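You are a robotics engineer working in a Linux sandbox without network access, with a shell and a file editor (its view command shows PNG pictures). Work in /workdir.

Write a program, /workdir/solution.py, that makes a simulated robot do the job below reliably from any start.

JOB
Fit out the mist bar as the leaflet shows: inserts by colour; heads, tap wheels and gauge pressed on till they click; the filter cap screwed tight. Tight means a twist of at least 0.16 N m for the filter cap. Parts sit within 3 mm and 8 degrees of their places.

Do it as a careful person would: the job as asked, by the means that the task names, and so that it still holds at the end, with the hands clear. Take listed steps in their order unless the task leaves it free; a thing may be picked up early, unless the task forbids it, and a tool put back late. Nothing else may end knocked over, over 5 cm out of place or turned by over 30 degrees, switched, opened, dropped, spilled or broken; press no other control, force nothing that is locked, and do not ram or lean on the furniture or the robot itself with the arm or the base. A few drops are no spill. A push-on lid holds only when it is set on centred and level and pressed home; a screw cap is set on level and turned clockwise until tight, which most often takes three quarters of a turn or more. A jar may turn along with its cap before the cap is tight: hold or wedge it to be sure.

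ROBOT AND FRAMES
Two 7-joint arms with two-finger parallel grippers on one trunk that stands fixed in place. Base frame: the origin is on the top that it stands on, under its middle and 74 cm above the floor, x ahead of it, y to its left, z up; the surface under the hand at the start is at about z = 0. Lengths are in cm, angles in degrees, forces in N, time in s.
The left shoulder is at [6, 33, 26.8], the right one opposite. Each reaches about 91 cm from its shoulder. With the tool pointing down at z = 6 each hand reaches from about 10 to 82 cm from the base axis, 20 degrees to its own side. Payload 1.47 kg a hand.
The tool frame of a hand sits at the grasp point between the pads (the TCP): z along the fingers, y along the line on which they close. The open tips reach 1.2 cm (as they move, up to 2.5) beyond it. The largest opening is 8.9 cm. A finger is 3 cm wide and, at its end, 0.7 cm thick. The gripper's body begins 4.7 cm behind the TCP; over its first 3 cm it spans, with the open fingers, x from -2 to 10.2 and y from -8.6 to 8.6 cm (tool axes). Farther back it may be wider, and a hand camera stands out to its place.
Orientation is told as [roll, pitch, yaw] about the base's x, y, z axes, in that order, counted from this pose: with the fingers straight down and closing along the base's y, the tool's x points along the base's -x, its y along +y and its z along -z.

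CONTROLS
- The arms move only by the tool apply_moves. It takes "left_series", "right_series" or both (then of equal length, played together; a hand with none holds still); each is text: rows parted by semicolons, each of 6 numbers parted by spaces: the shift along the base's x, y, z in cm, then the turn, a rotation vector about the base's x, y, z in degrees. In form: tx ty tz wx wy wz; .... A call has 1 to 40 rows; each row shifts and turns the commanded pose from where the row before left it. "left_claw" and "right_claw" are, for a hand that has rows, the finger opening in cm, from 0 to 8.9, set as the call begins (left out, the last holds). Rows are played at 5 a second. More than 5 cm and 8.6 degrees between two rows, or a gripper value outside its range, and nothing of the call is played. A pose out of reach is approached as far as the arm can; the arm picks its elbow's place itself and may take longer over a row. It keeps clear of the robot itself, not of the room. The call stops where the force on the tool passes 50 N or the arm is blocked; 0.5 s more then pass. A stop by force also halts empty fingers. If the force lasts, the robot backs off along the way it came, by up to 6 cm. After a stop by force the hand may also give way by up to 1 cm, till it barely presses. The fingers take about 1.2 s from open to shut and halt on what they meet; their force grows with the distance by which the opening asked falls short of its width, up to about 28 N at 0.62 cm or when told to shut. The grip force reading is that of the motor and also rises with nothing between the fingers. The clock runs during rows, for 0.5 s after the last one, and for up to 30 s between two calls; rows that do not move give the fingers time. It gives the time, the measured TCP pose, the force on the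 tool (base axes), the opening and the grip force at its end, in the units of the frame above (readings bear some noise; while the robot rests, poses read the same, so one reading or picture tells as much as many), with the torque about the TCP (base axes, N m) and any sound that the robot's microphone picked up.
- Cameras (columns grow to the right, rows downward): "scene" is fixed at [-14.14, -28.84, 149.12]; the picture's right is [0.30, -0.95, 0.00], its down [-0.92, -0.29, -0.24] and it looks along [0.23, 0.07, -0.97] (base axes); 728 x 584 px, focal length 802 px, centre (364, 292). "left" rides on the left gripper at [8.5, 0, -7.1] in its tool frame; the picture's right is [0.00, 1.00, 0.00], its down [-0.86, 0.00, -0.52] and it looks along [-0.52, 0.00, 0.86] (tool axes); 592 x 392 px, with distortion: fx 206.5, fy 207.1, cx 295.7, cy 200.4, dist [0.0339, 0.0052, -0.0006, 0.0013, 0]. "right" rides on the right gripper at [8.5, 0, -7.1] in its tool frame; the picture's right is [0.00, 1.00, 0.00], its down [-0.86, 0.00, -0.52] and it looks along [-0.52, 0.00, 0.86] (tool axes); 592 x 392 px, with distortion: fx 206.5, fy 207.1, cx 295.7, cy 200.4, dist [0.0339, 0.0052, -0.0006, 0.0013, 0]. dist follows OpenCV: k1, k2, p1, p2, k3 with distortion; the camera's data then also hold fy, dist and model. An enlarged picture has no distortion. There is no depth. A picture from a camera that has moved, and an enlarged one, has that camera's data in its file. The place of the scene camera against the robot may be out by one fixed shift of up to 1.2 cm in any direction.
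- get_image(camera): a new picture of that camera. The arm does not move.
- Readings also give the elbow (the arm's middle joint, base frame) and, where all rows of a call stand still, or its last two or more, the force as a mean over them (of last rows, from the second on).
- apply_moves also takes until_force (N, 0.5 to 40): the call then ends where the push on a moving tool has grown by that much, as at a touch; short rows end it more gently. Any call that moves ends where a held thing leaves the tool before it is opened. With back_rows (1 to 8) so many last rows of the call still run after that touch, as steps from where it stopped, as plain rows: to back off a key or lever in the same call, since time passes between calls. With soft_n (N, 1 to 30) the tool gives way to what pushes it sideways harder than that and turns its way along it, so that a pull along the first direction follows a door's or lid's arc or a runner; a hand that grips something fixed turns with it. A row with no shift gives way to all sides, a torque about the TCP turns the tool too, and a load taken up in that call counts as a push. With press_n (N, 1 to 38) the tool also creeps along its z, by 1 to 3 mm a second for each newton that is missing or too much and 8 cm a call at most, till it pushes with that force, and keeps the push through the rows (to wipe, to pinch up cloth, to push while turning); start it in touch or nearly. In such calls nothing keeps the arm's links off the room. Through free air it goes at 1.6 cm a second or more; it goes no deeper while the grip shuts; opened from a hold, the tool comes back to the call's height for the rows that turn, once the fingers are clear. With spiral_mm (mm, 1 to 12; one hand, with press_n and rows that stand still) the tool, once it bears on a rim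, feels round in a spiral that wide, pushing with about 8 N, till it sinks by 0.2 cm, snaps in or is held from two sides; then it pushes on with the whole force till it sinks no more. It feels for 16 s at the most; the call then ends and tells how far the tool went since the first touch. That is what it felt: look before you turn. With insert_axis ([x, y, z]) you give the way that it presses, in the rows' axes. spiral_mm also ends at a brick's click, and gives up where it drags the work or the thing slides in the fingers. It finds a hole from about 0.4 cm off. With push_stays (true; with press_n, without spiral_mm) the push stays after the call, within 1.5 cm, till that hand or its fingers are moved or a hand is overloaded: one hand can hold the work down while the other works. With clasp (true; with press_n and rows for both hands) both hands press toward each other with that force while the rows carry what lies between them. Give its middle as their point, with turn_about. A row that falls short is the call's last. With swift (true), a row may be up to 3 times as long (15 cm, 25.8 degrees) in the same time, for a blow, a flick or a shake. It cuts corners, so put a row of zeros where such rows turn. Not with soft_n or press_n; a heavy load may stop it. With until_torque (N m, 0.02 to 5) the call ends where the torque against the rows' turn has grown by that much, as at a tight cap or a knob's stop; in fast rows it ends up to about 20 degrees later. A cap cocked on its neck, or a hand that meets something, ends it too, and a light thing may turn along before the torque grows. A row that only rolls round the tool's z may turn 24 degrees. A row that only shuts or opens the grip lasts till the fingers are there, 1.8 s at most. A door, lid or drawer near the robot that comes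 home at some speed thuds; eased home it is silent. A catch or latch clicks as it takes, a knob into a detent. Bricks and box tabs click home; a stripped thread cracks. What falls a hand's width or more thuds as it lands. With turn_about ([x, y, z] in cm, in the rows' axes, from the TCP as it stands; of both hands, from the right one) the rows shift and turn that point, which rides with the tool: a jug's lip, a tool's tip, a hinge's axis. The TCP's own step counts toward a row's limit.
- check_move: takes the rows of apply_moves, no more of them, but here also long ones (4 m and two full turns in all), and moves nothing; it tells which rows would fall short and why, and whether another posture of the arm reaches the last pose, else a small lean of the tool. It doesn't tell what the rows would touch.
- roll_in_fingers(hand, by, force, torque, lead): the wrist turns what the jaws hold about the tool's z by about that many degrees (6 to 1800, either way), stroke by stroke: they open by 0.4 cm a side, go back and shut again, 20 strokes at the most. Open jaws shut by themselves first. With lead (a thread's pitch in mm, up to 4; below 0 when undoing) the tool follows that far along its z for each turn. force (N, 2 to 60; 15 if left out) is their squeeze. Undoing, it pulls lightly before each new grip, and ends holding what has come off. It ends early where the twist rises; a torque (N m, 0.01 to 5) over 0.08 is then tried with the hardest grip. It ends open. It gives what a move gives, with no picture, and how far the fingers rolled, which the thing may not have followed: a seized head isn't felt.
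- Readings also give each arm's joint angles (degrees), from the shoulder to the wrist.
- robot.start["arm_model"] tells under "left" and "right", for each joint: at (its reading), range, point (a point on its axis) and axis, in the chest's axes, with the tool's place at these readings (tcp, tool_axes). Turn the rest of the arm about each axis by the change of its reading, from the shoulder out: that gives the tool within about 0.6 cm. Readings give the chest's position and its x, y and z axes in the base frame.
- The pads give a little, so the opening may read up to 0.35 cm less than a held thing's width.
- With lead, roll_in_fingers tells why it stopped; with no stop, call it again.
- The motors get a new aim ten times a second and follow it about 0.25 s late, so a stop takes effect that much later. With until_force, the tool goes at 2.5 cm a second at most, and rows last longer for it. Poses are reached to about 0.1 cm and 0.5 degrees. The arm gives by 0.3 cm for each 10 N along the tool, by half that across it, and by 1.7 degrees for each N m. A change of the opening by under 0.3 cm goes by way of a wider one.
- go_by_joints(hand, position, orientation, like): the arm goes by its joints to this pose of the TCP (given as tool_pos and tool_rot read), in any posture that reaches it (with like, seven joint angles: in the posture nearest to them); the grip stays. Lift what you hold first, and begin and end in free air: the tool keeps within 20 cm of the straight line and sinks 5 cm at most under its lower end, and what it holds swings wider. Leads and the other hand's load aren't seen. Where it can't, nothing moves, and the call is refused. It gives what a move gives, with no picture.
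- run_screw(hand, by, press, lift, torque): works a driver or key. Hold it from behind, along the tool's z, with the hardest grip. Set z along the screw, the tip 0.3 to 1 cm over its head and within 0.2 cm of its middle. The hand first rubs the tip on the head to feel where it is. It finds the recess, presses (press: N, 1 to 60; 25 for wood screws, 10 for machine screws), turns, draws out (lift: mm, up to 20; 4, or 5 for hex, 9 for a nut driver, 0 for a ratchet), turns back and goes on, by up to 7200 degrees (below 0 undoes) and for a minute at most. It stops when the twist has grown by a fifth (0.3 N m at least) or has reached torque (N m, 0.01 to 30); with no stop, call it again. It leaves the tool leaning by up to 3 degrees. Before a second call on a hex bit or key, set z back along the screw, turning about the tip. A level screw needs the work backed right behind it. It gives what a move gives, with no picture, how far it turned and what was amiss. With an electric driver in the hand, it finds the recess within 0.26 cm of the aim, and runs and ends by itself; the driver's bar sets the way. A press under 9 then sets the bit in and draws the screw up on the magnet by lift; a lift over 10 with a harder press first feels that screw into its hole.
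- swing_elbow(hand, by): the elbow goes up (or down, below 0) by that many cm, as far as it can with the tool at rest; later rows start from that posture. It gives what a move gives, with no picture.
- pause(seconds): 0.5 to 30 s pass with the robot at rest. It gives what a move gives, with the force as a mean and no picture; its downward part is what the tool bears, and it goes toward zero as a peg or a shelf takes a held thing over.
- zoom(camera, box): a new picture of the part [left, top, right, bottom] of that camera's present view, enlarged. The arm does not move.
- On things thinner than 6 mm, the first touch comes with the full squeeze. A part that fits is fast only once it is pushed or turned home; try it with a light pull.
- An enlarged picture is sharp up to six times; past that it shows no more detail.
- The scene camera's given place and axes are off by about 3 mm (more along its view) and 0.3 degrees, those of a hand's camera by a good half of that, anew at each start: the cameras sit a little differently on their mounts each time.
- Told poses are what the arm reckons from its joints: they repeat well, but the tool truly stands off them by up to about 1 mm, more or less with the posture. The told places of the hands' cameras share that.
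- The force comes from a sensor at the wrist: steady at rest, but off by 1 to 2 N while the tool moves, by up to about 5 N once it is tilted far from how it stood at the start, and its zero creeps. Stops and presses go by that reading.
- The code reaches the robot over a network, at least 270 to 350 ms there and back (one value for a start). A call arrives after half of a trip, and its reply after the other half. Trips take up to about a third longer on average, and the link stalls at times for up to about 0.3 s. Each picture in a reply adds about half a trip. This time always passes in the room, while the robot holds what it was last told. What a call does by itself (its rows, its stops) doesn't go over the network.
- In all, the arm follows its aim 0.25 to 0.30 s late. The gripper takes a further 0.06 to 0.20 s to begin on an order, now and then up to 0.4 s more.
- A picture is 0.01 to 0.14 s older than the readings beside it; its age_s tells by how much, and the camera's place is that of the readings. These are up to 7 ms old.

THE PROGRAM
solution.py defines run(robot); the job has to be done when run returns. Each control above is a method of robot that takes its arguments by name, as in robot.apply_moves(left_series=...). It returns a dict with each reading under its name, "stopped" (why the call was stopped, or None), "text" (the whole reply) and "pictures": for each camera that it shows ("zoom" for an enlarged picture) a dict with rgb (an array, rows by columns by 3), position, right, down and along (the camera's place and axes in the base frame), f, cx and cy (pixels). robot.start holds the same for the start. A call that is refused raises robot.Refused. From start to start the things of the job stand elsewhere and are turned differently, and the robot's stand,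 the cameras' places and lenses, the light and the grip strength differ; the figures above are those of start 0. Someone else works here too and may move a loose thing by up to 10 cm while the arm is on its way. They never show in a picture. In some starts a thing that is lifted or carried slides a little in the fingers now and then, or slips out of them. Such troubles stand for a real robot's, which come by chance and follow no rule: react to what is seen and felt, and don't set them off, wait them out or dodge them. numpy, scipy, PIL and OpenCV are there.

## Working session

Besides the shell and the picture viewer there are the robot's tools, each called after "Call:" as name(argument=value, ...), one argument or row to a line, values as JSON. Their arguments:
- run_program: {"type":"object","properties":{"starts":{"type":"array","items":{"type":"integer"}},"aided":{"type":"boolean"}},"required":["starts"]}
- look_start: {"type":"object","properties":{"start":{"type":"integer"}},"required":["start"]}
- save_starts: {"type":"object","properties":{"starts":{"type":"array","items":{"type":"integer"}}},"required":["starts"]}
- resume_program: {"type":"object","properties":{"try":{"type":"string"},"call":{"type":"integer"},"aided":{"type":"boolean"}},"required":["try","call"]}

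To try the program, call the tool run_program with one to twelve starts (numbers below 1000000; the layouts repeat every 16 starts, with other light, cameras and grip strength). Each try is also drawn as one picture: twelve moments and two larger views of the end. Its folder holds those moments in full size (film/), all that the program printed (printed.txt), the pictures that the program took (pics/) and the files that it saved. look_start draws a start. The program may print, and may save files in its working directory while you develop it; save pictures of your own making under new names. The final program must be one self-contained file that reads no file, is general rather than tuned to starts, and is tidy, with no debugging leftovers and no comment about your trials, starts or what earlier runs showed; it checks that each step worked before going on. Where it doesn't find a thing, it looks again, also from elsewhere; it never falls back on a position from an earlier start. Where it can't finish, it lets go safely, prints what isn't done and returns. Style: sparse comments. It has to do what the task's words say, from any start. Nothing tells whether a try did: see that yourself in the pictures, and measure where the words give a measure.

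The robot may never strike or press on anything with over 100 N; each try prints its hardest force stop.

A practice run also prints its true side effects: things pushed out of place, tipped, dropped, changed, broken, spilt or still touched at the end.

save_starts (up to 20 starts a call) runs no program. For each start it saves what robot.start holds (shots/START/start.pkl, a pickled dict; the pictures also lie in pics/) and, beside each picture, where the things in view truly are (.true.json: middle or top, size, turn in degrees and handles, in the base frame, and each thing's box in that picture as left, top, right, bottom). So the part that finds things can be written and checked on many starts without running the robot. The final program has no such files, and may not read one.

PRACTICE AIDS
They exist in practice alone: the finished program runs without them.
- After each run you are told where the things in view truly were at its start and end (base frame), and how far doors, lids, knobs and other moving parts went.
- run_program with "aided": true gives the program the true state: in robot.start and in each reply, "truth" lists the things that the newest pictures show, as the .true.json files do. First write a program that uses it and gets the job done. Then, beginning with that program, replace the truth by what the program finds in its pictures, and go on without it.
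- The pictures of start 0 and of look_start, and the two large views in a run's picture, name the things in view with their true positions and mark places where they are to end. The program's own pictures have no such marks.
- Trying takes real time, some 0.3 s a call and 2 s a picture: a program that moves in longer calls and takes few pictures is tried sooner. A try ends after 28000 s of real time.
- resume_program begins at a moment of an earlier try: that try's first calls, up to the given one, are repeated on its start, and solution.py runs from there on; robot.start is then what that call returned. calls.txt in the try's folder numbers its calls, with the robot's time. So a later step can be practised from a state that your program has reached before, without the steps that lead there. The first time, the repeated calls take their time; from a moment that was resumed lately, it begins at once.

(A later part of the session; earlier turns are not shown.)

```bash
cd /workdir; for d in $(ls -d runs/* | tail -2); do ls -l --time-style=full-iso $d | grep -E "film.png|printed"; cat $d/printed.txt | cut -c1-220; done
```

```text
-rw-r--r-- 1 agent agent 1042854 1970-01-01 00:00:00.000000000 +0000 film.png
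-rw-r--r-- 1 agent agent    3155 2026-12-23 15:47:31.277270781 +0000 printed.txt
 2.8 [36.02, -15.02, 24.93] [-0.1, 0.0, 60.0] F [-0.1, -0.2, -0.2] M [0.02, -0.01, 0.0] gap 8.87 0.2 q [100.5, -47.4, -53.6, 134.2, -36.9, 80.9, -175.2] None []
180 0  r=19:  row 1, 2, 3, 4, 5 (row 1: joint 2, 7 at its end (1 is at the shoulder); short by 4.5 cm and 36.0 degrees; another posture of the arm reaches 
180 -15  r=19:  row 1, 2, 3, 4, 5 (row 1: joint 2, 7 at its end (1 is at the shoulder); short by 4.5 cm and 36.0 degrees; another posture of the arm reaches 
180 -30  r=19:  row 1, 2, 3, 4, 5 (row 1: joint 2, 7 at its end (1 is at the shoulder); short by 4.5 cm and 36.0 degrees; another posture of the arm reaches 
135 0  r=19:  row 1, 2, 3, 4, 5 (row 1: joint 2, 7 at its end (1 is at the shoulder); short by 3.1 cm and 17.0 degrees; another posture of the arm reaches 
135 -30  r=19:  row 1, 2, 3, 4, 5 (row 1: joint 2, 7 at its end (1 is at the shoulder); short by 3.1 cm and 17.0 degrees; another posture of the arm reaches 
90 0  r=19:  row 2, 3, 4, 5 (row 2: joint 2, 7 at its end (1 is at the shoulder); short by 0.1 cm and 25.0 degrees; another posture of the arm reaches the
90 30  r=19:  row 2, 3, 4, 5 (row 2: joint 2, 7 at its end (1 is at the shoulder); short by 0.1 cm and 25.0 degrees; another posture of the arm reaches the
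90 -30  r=19:  row 2, 3, 4, 5 (row 2: joint 2, 7 at its end (1 is at the shoulder); short by 0.1 cm and 25.0 degrees; another posture of the arm reaches the
45 0  r=19:  row 5 (row 5: joint 2, 7 at its end (1 is at the shoulder); short by 0.8 cm and 0.0 degrees; another posture of the arm reaches the last pose
45 30  r=12:  row 4, 5 (row 4: the arm would meet the robot's body; short by 0.8 cm and 0.0 degrees; no clear posture reaches the last pose from here; it d
45 50  r=12:  row 4, 5 (row 4: the arm would meet the robot's body; short by 0.8 cm and 0.0 degrees; no clear posture reaches the last pose from here; it d
20 30  r=12:  row 5 (row 5: the arm would meet the robot's body; short by 3.3 cm and 0.0 degrees; no clear posture reaches the last pose from here; it does
20 45  r=10:  row 5 (row 5: the arm would meet the robot's body; short by 3.6 cm and 0.0 degrees; no clear posture reaches the last pose from here; it does
20 60  r=10:  row 5 (row 5: the arm would meet the robot's body; short by 3.3 cm and 0.0 degrees; no clear posture reaches the last pose from here; it does
270 0  r=19:  row 1, 2 (row 1: joint 2, 7 at its end (1 is at the shoulder); short by 6.0 cm and 79.0 degrees; another posture of the arm reaches the last 
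225 -30  r=19:  row 1, 2, 3, 4, 5 (row 1: joint 2, 7 at its end (1 is at the shoulder); short by 5.4 cm and 57.0 degrees; another posture of the arm reaches 
315 50  r=19:  row 1, 2 (row 1: joint 2, 7 at its end (1 is at the shoulder); short by 6.4 cm and 101.0 degrees; another posture of the arm reaches the last
340 45  r=19:  row 1, 2 (row 1: joint 2, 7 at its end (1 is at the shoulder); short by 6.5 cm and 113.0 degrees; another posture of the arm reaches the last
340 60  r=19:  row 1, 2 (row 1: joint 2, 7 at its end (1 is at the shoulder); short by 6.5 cm and 113.0 degrees; another posture of the arm reaches the last
t 32.10635852813721
-rw-r--r-- 1 agent agent 1136168 1970-01-01 00:00:00.000000000 +0000 film.png
-rw-r--r-- 1 agent agent    1420 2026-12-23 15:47:36.524203091 +0000 printed.txt
 1.9 [29.93, 11.97, 25.01] [0.1, 0.0, 0.0] F [0.2, 0.0, 0.0] M [0.0, 0.03, 0.0] gap 8.88 0.0 q [79.6, -36.8, -31.4, 140.9, -19.1, 72.6, -120.6] None []
 5.4 [29.96, -19.96, 24.97] [0.2, 0.1, -90.0] F [-0.1, 0.0, -0.1] M [-0.01, -0.02, 0.0] gap 8.88 0.1 q [37.2, -41.7, -6.9, 148.4, -4.8, 73.0, -56.6] None []
 8.0 [30.12, -19.99, 24.01] [-0.2, 58.5, -89.9] F [-0.1, 0.5, 0.1] M [-0.06, -0.02, -0.02] gap 8.88 0.0 q [40.3, -63.1, -53.1, 166.1, 15.1, 56.9, -91.8] None []
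 9.9 [29.98, 12.0, 25.03] [0.0, 0.0, 0.0] F [0.1, 0.3, 0.3] M [-0.05, 0.01, 0.0] gap 8.88 0.0 q [79.5, -36.8, -31.4, 140.9, -19.1, 72.6, -120.7] None []
 14.5 [30.02, 11.95, 24.95] [0.1, -0.1, 90.0] F [0.0, 0.2, 0.0] M [-0.03, 0.0, 0.0] gap 8.88 0.0 q [58.9, -31.7, -14.9, 141.4, -8.2, 69.8, -41.0] None []
 16.9 [30.01, 12.0, 25.08] [-0.3, 0.2, 90.0] F [0.2, 0.3, -0.1] M [-0.05, 0.03, 0.0] gap 5.48 0.1 q [58.7, -32.2, -14.7, 141.7, -8.4, 69.6, -40.9] None []
 19.3 [30.01, 12.0, 24.95] [0.2, -0.1, 90.0] F [0.4, 0.4, -0.1] M [-0.05, 0.06, 0.0] gap 3.48 0.0 q [58.8, -31.7, -14.9, 141.4, -8.2, 69.8, -41.0] None []
 21.7 [30.01, 12.0, 24.95] [0.2, -0.1, 90.0] F [0.4, 0.2, -0.1] M [-0.03, 0.06, 0.0] gap 1.48 0.0 q [58.8, -31.7, -14.9, 141.4, -8.2, 69.8, -41.0] None []
 26.3 [29.97, 12.07, 24.99] [-0.2, 0.0, 0.0] F [0.1, -0.1, -0.2] M [0.02, 0.02, 0.01] gap 1.48 0.0 q [79.3, -37.1, -31.4, 141.2, -19.1, 72.5, -120.7] None []
t 37.76130223274231
```

```bash
cd /workdir; python3 -c "
import cv2, numpy as np, glob,json
fs=sorted(glob.glob('runs/005_start10/pics/*zoom*.png')); print(fs)
ims=[]
for f in fs:
    im=cv2.imread(f); c=json.load(open(f[:-3]+'json'))
    # rectify on plane y=12, 30 px/cm
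    X,Z=np.meshgrid(np.arange(-11,12,1/30),np.arange(16,-4,-1/30))
    P=np.stack([30-X,np.full_like(X,12),25+Z],-1)-c['position']
    d=P@c['along'];u=c['cx']+c['f']*(P@c['right'])/d;v=c['cy']+c['f']*(P@c['down'])/d
    o=cv2.remap(im,u.astype('f4'),v.astype('f4'),cv2.INTER_CUBIC)
    o=(255*(o/255.)**.6).astype('u1')
    for k in range(-10,12,2): cv2.line(o,((k+11)*30,0),((k+11)*30,600),(0,255,255) if k==0 else (0,160,0),1)
    for k in range(-2,16,2): cv2.line(o,(0,(16-k)*30),(700,(16-k)*30),(0,255,255) if k==0 else (0,160,0),1)
    ims.append(o)
cv2.imwrite('/tmp/m.png',np.vstack([np.hstack(ims[:3]),np.hstack(ims[3:])]))
"
```

```text
['runs/005_start10/pics/006_zoom.png', 'runs/005_start10/pics/009_zoom.png', 'runs/005_start10/pics/011_zoom.png', 'runs/005_start10/pics/013_zoom.png', 'runs/005_start10/pics/016_zoom.png', 'runs/005_start10/pics/019_zoom.png']
```

View /tmp/m.png

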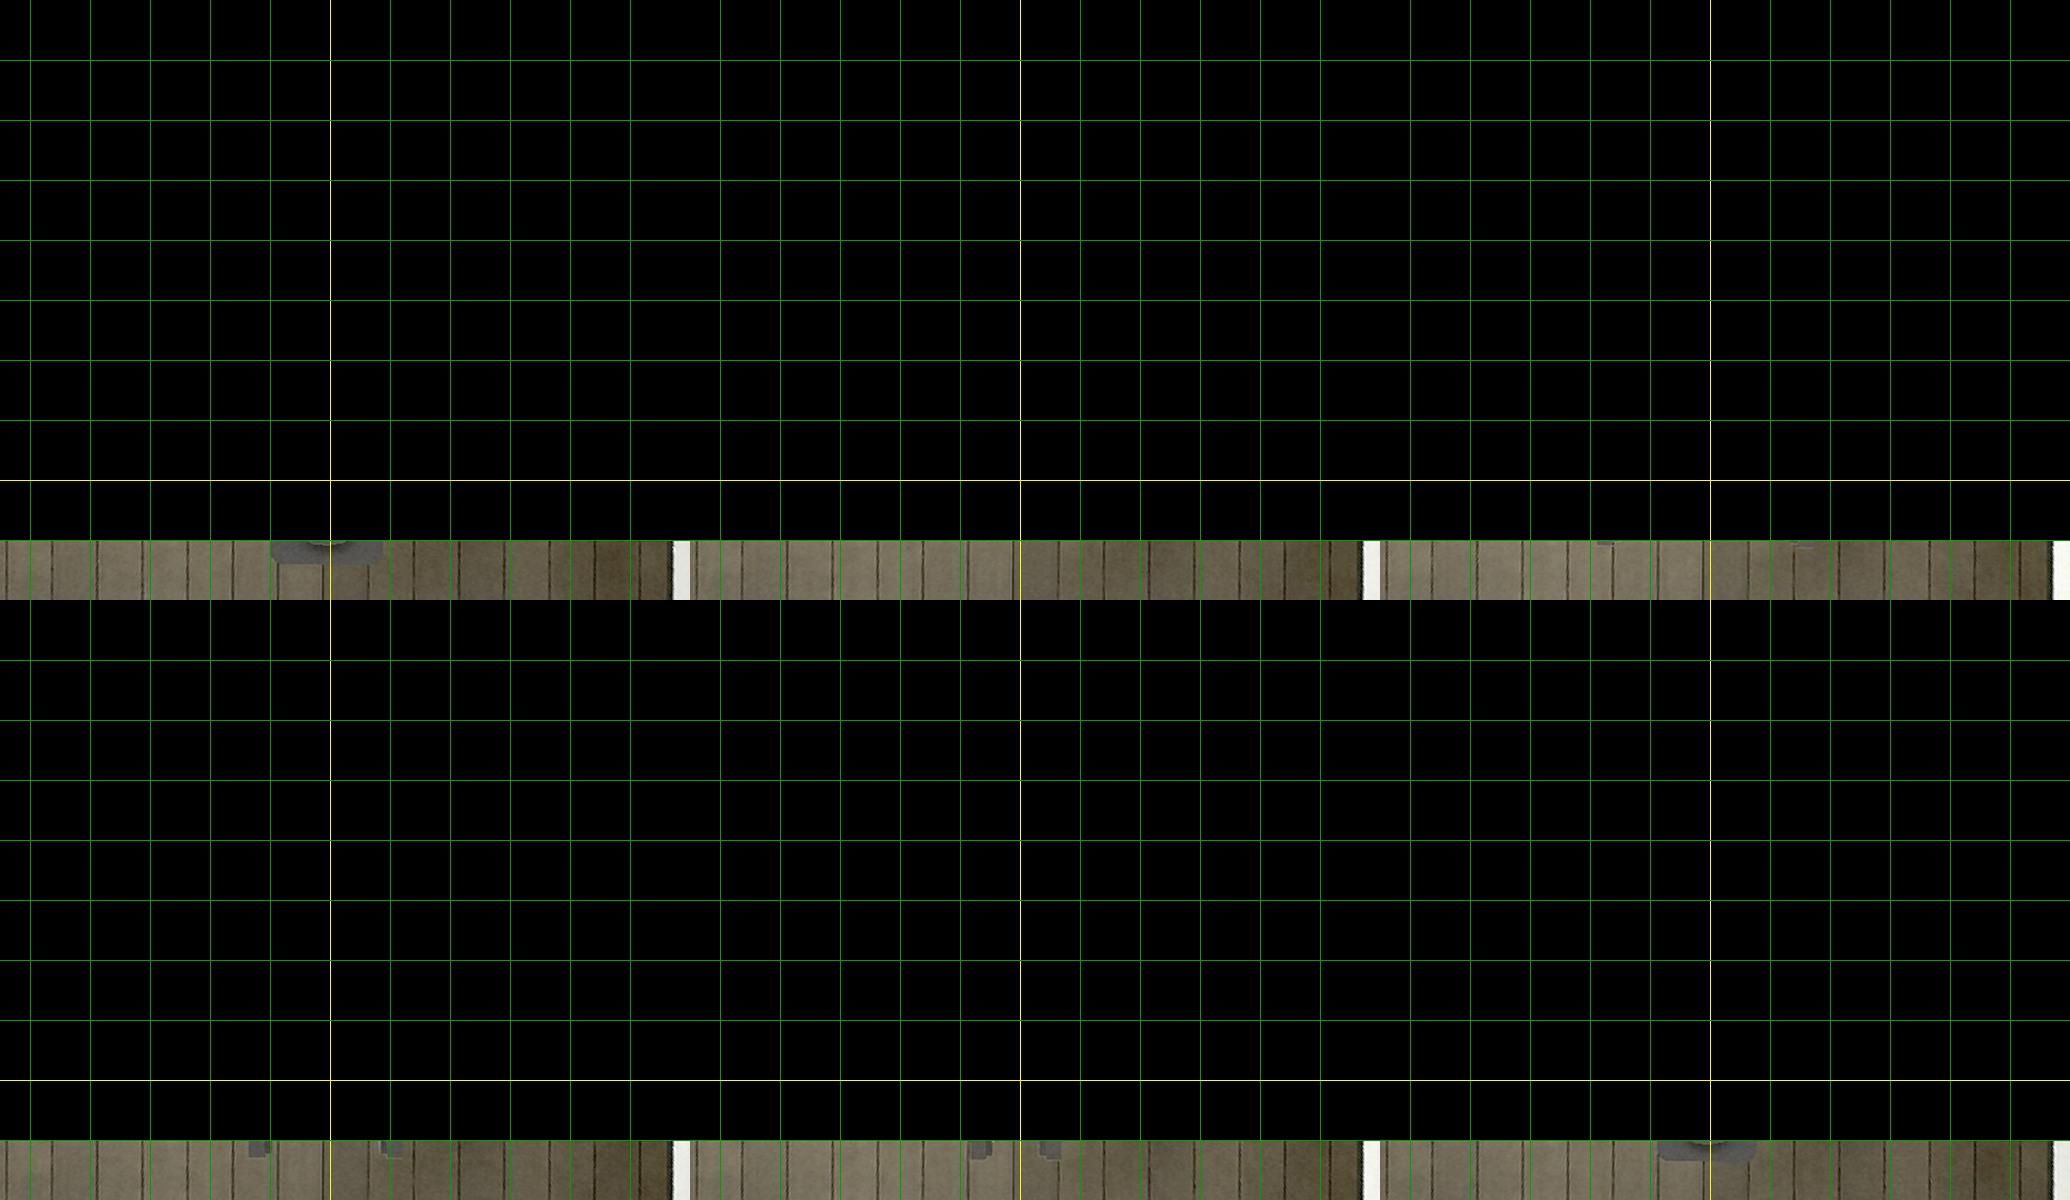

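```bash
cd /workdir/dev; cat > base.py <<'EOF'
import numpy as np, cv2, time, pickle
from scipy.spatial.transform import Rotation as Rot
R0=np.diag([-1.,1,-1])
def ori(yaw=0,tilt=0):
    return Rot.from_euler('z',yaw,degrees=True).as_matrix()@R0@Rot.from_euler('y',tilt,degrees=True).as_matrix()
def txt(rows): return ';'.join(' '.join(f'{v:.4f}' for v in r) for r in rows)
class Bot:
    def __init__(s,robot):
        s.r=robot; s.st=robot.start; s.L=Arm(s,'left'); s.R=Arm(s,'right')
    def call(s,name,**k):
        r=getattr(s.r,name)(**k)
        if 'clock' in r: s.st=r
        return r
    def both(s,pl,pr,swift=False):
        a=s.L.rows([pl],swift=swift); b=s.R.rows([pr],swift=swift); n=max(len(a),len(b))+1
        a+=[np.zeros(6)]*(n-len(a)); b+=[np.zeros(6)]*(n-len(b))
        for i in range(0,n,40): r=s.call('apply_moves',left_series=txt(a[i:i+40]),right_series=txt(b[i:i+40]),swift=swift)
        s.L.cmd=s.L.unwrap(pl); s.R.cmd=s.R.unwrap(pr)
        return r
class Arm:
    def __init__(s,b,n):
        s.b=b; s.n=n; s.sg=1 if n=='left' else -1; s.base=np.array([6,33*s.sg,0.])
        p=s.pos; rel=180+s.sg*s.get('joint angles')[6]
        s.cmd=np.r_[p,360*round((s.az(p)+rel)/360),0]
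    def get(s,k): return s.b.st[s.n+'_'+k]
    pos=property(lambda s:np.array(s.get('tool_pos'),float))
    rot=property(lambda s:Rot.from_euler('xyz',s.get('tool_rot'),degrees=True).as_matrix()@R0)
    def az(s,p): return np.degrees(np.arctan2(p[1]-s.base[1],p[0]-s.base[0]))
    def unwrap(s,q):
        q=np.array(q,float); a=s.az(q); q[3]=a+(q[3]-a)%360; return q
    def rows(s,wps,step=4.5,ang=8,swift=False,coarse=False):
        out=[]; a=s.cmd
        if swift: step,ang=8,20
        if coarse: step,ang=15,40
        for q in wps:
            q=s.unwrap(q)
            pol=lambda q:np.r_[np.hypot(*(q[:2]-s.base[:2])),s.az(q),q[2:]]
            A,B=pol(a),pol(q)
            L=np.linalg.norm([A[0]-B[0],np.radians(A[1]-B[1])*max(A[0],B[0]),A[2]-B[2]])
            n=int(max(1,np.ceil(L/step),np.ceil(np.hypot(*(q[3:]-a[3:]))/ang)))
            for t in np.arange(1,n+1)/n:
                c=A+t*(B-A); c[:2]=s.base[:2]+c[0]*np.array([np.cos(np.radians(c[1])),np.sin(np.radians(c[1]))])
                out.append(np.r_[c[:3]-a[:3],Rot.from_matrix(ori(*c[3:])@ori(*a[3:]).T).as_rotvec(degrees=True)]); a=c
        return out
    def go(s,*wps,claw=None,step=4.5,still=0,**k):
        rows=s.rows(wps,step,swift=k.get('swift',False))+[np.zeros(6)]*still
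        if claw is not None: k[s.n+'_claw']=claw
        while rows:
            r=s.b.call('apply_moves',**{s.n+'_series':txt(rows[:40])},**k); rows=rows[40:]
            if r['stopped']: break
        if wps: s.cmd=s.unwrap(wps[-1])
        if r['stopped'] or 'press_n' in k: s.cmd[:3]=s.pos
        return r
    def by(s,d,**k): return s.go(s.cmd+np.r_[d,np.zeros(5-len(d))],**k)
    def check(s,*wps): return s.b.r.check_move(**{s.n+'_series':txt(s.rows(wps,coarse=True))})['text']
    def say(s,tag=''):
        r=s.b.st; h=s.n
        ex=[l[:260] for l in r['text'].split('\n') if not l.startswith(('left_','right_','left j','right j','chest','clock'))]
        print(tag,r['clock'],r[h+'_tool_pos'],r[h+'_tool_rot'],'F',r[h+'_ft_force'],'M',r[h+'_moment'],'gap',r[h+'_finger_gap'],r[h+'_grasp_force'],'q',[round(v) for v in r[h+'_joint angles']],ex)
    def pic(s): return s.b.r.get_image(camera=s.n)['pictures'][s.n]
    def zoom_at(s,P,zoom=4):
        R=s.rot; c=s.pos+R@np.array([8.5,0,-7.1])
        d=R.T@(np.array(P)-c); z=d@[-.52,0,.855]
        u=295.7+206.5*d[1]/z; v=200.4+207*(d@[-.855,0,-.52])/z
        w,hh=296/zoom,196/zoom
        u=np.clip(u,w,592-w); v=np.clip(v,hh,392-hh)
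        return s.b.r.zoom(camera=s.n,box=[u-w,v-hh,u+w,v+hh])['pictures']['zoom']
def scene_zoom(b,P,zoom):
    c=b.r.start['pictures']['scene']; d=np.array(P)-c['position']; z=d@c['along']
    u=c['cx']+c['f']*(d@c['right'])/z; v=c['cy']+c['f']*(d@c['down'])/z
    w,hh=364/zoom,292/zoom; u=np.clip(u,w,728-w); v=np.clip(v,hh,584-hh)
    return b.r.zoom(camera='scene',box=[u-w,v-hh,u+w,v+hh])['pictures']['zoom']
EOF
cat > e2.py <<'EOF'
def run2(robot):
    b=Bot(robot); A=b.R; t0=time.time()
    A.go([38,-22,20,200,0],swift=True); A.say()
    az=20; u=np.array([np.cos(np.radians(az)),np.sin(np.radians(az)),0]); B=A.base
    for rel,tilt in ((180,0),(180,-15),(180,-30),(135,0),(135,-30),(90,0),(90,30),(90,-30),(45,0),(45,30),(45,50),(15,30),(15,45),(15,60),(270,0),(225,-30),(315,50),(345,45),(345,60)):
        out=''
        for r in (17,14,12,11,10,9,8):
            P=B+u*r+[0,0,3]; o=[az+rel,tilt]
            t=A.check([*(B+u*32+[0,0,14]),az+rel,0],[*(B+u*28+[0,0,8]),*o],[*P,*o])
            if 'fall short' in t: out+=f' r={r}: '+t[28:140]; break
        print(rel,tilt,out if out else 'all ok '+t)
    print('t',time.time()-t0)
def run3(robot):
    b=Bot(robot); A=b.R
    for y,g in ((-90,8.9),(-90,5.5),(-90,3.5),(-90,1.5),(180,1.5),(180,8.9)):
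        A.go([42,-22,15,y-14,0],claw=g,still=4,swift=True); A.say()
        scene_zoom(b,[42,-22,24],2.2)
def run4(robot):
    b=Bot(robot); t0=time.time()
    def shoot():
        for A in (b.L,b.R):
            A.say(); A.pic()
            for box in ([50,0,346,196],[246,0,542,196]): robot.zoom(camera=A.n,box=box)
    z=36
    b.both([40,38,z,b.L.cmd[3]*0+(-60 if b.L.cmd[3]>180 else 60),0],[40,-36,z,(-60 if b.R.cmd[3]>180 else 60),0],swift=True); shoot()
    b.both([36,40,z,180,10],[36,-38,z,180,10],swift=True); shoot()
    b.both([40,22,z,90,10],[40,-22,z,-90,10],swift=True); shoot()
    b.both([34,16,z-4,170,15],[34,-16,z-4,190,15],swift=True); shoot()
    print('t',time.time()-t0)
def run(robot):
    p=robot.start['left_tool_pos']
    (run2 if abs(p[1]-50.2)<.1 else run3 if abs(p[1]-39.76)<.1 else run4)(robot)
EOF
cat base.py e2.py > ../solution.py
```

```text
(no output)
```

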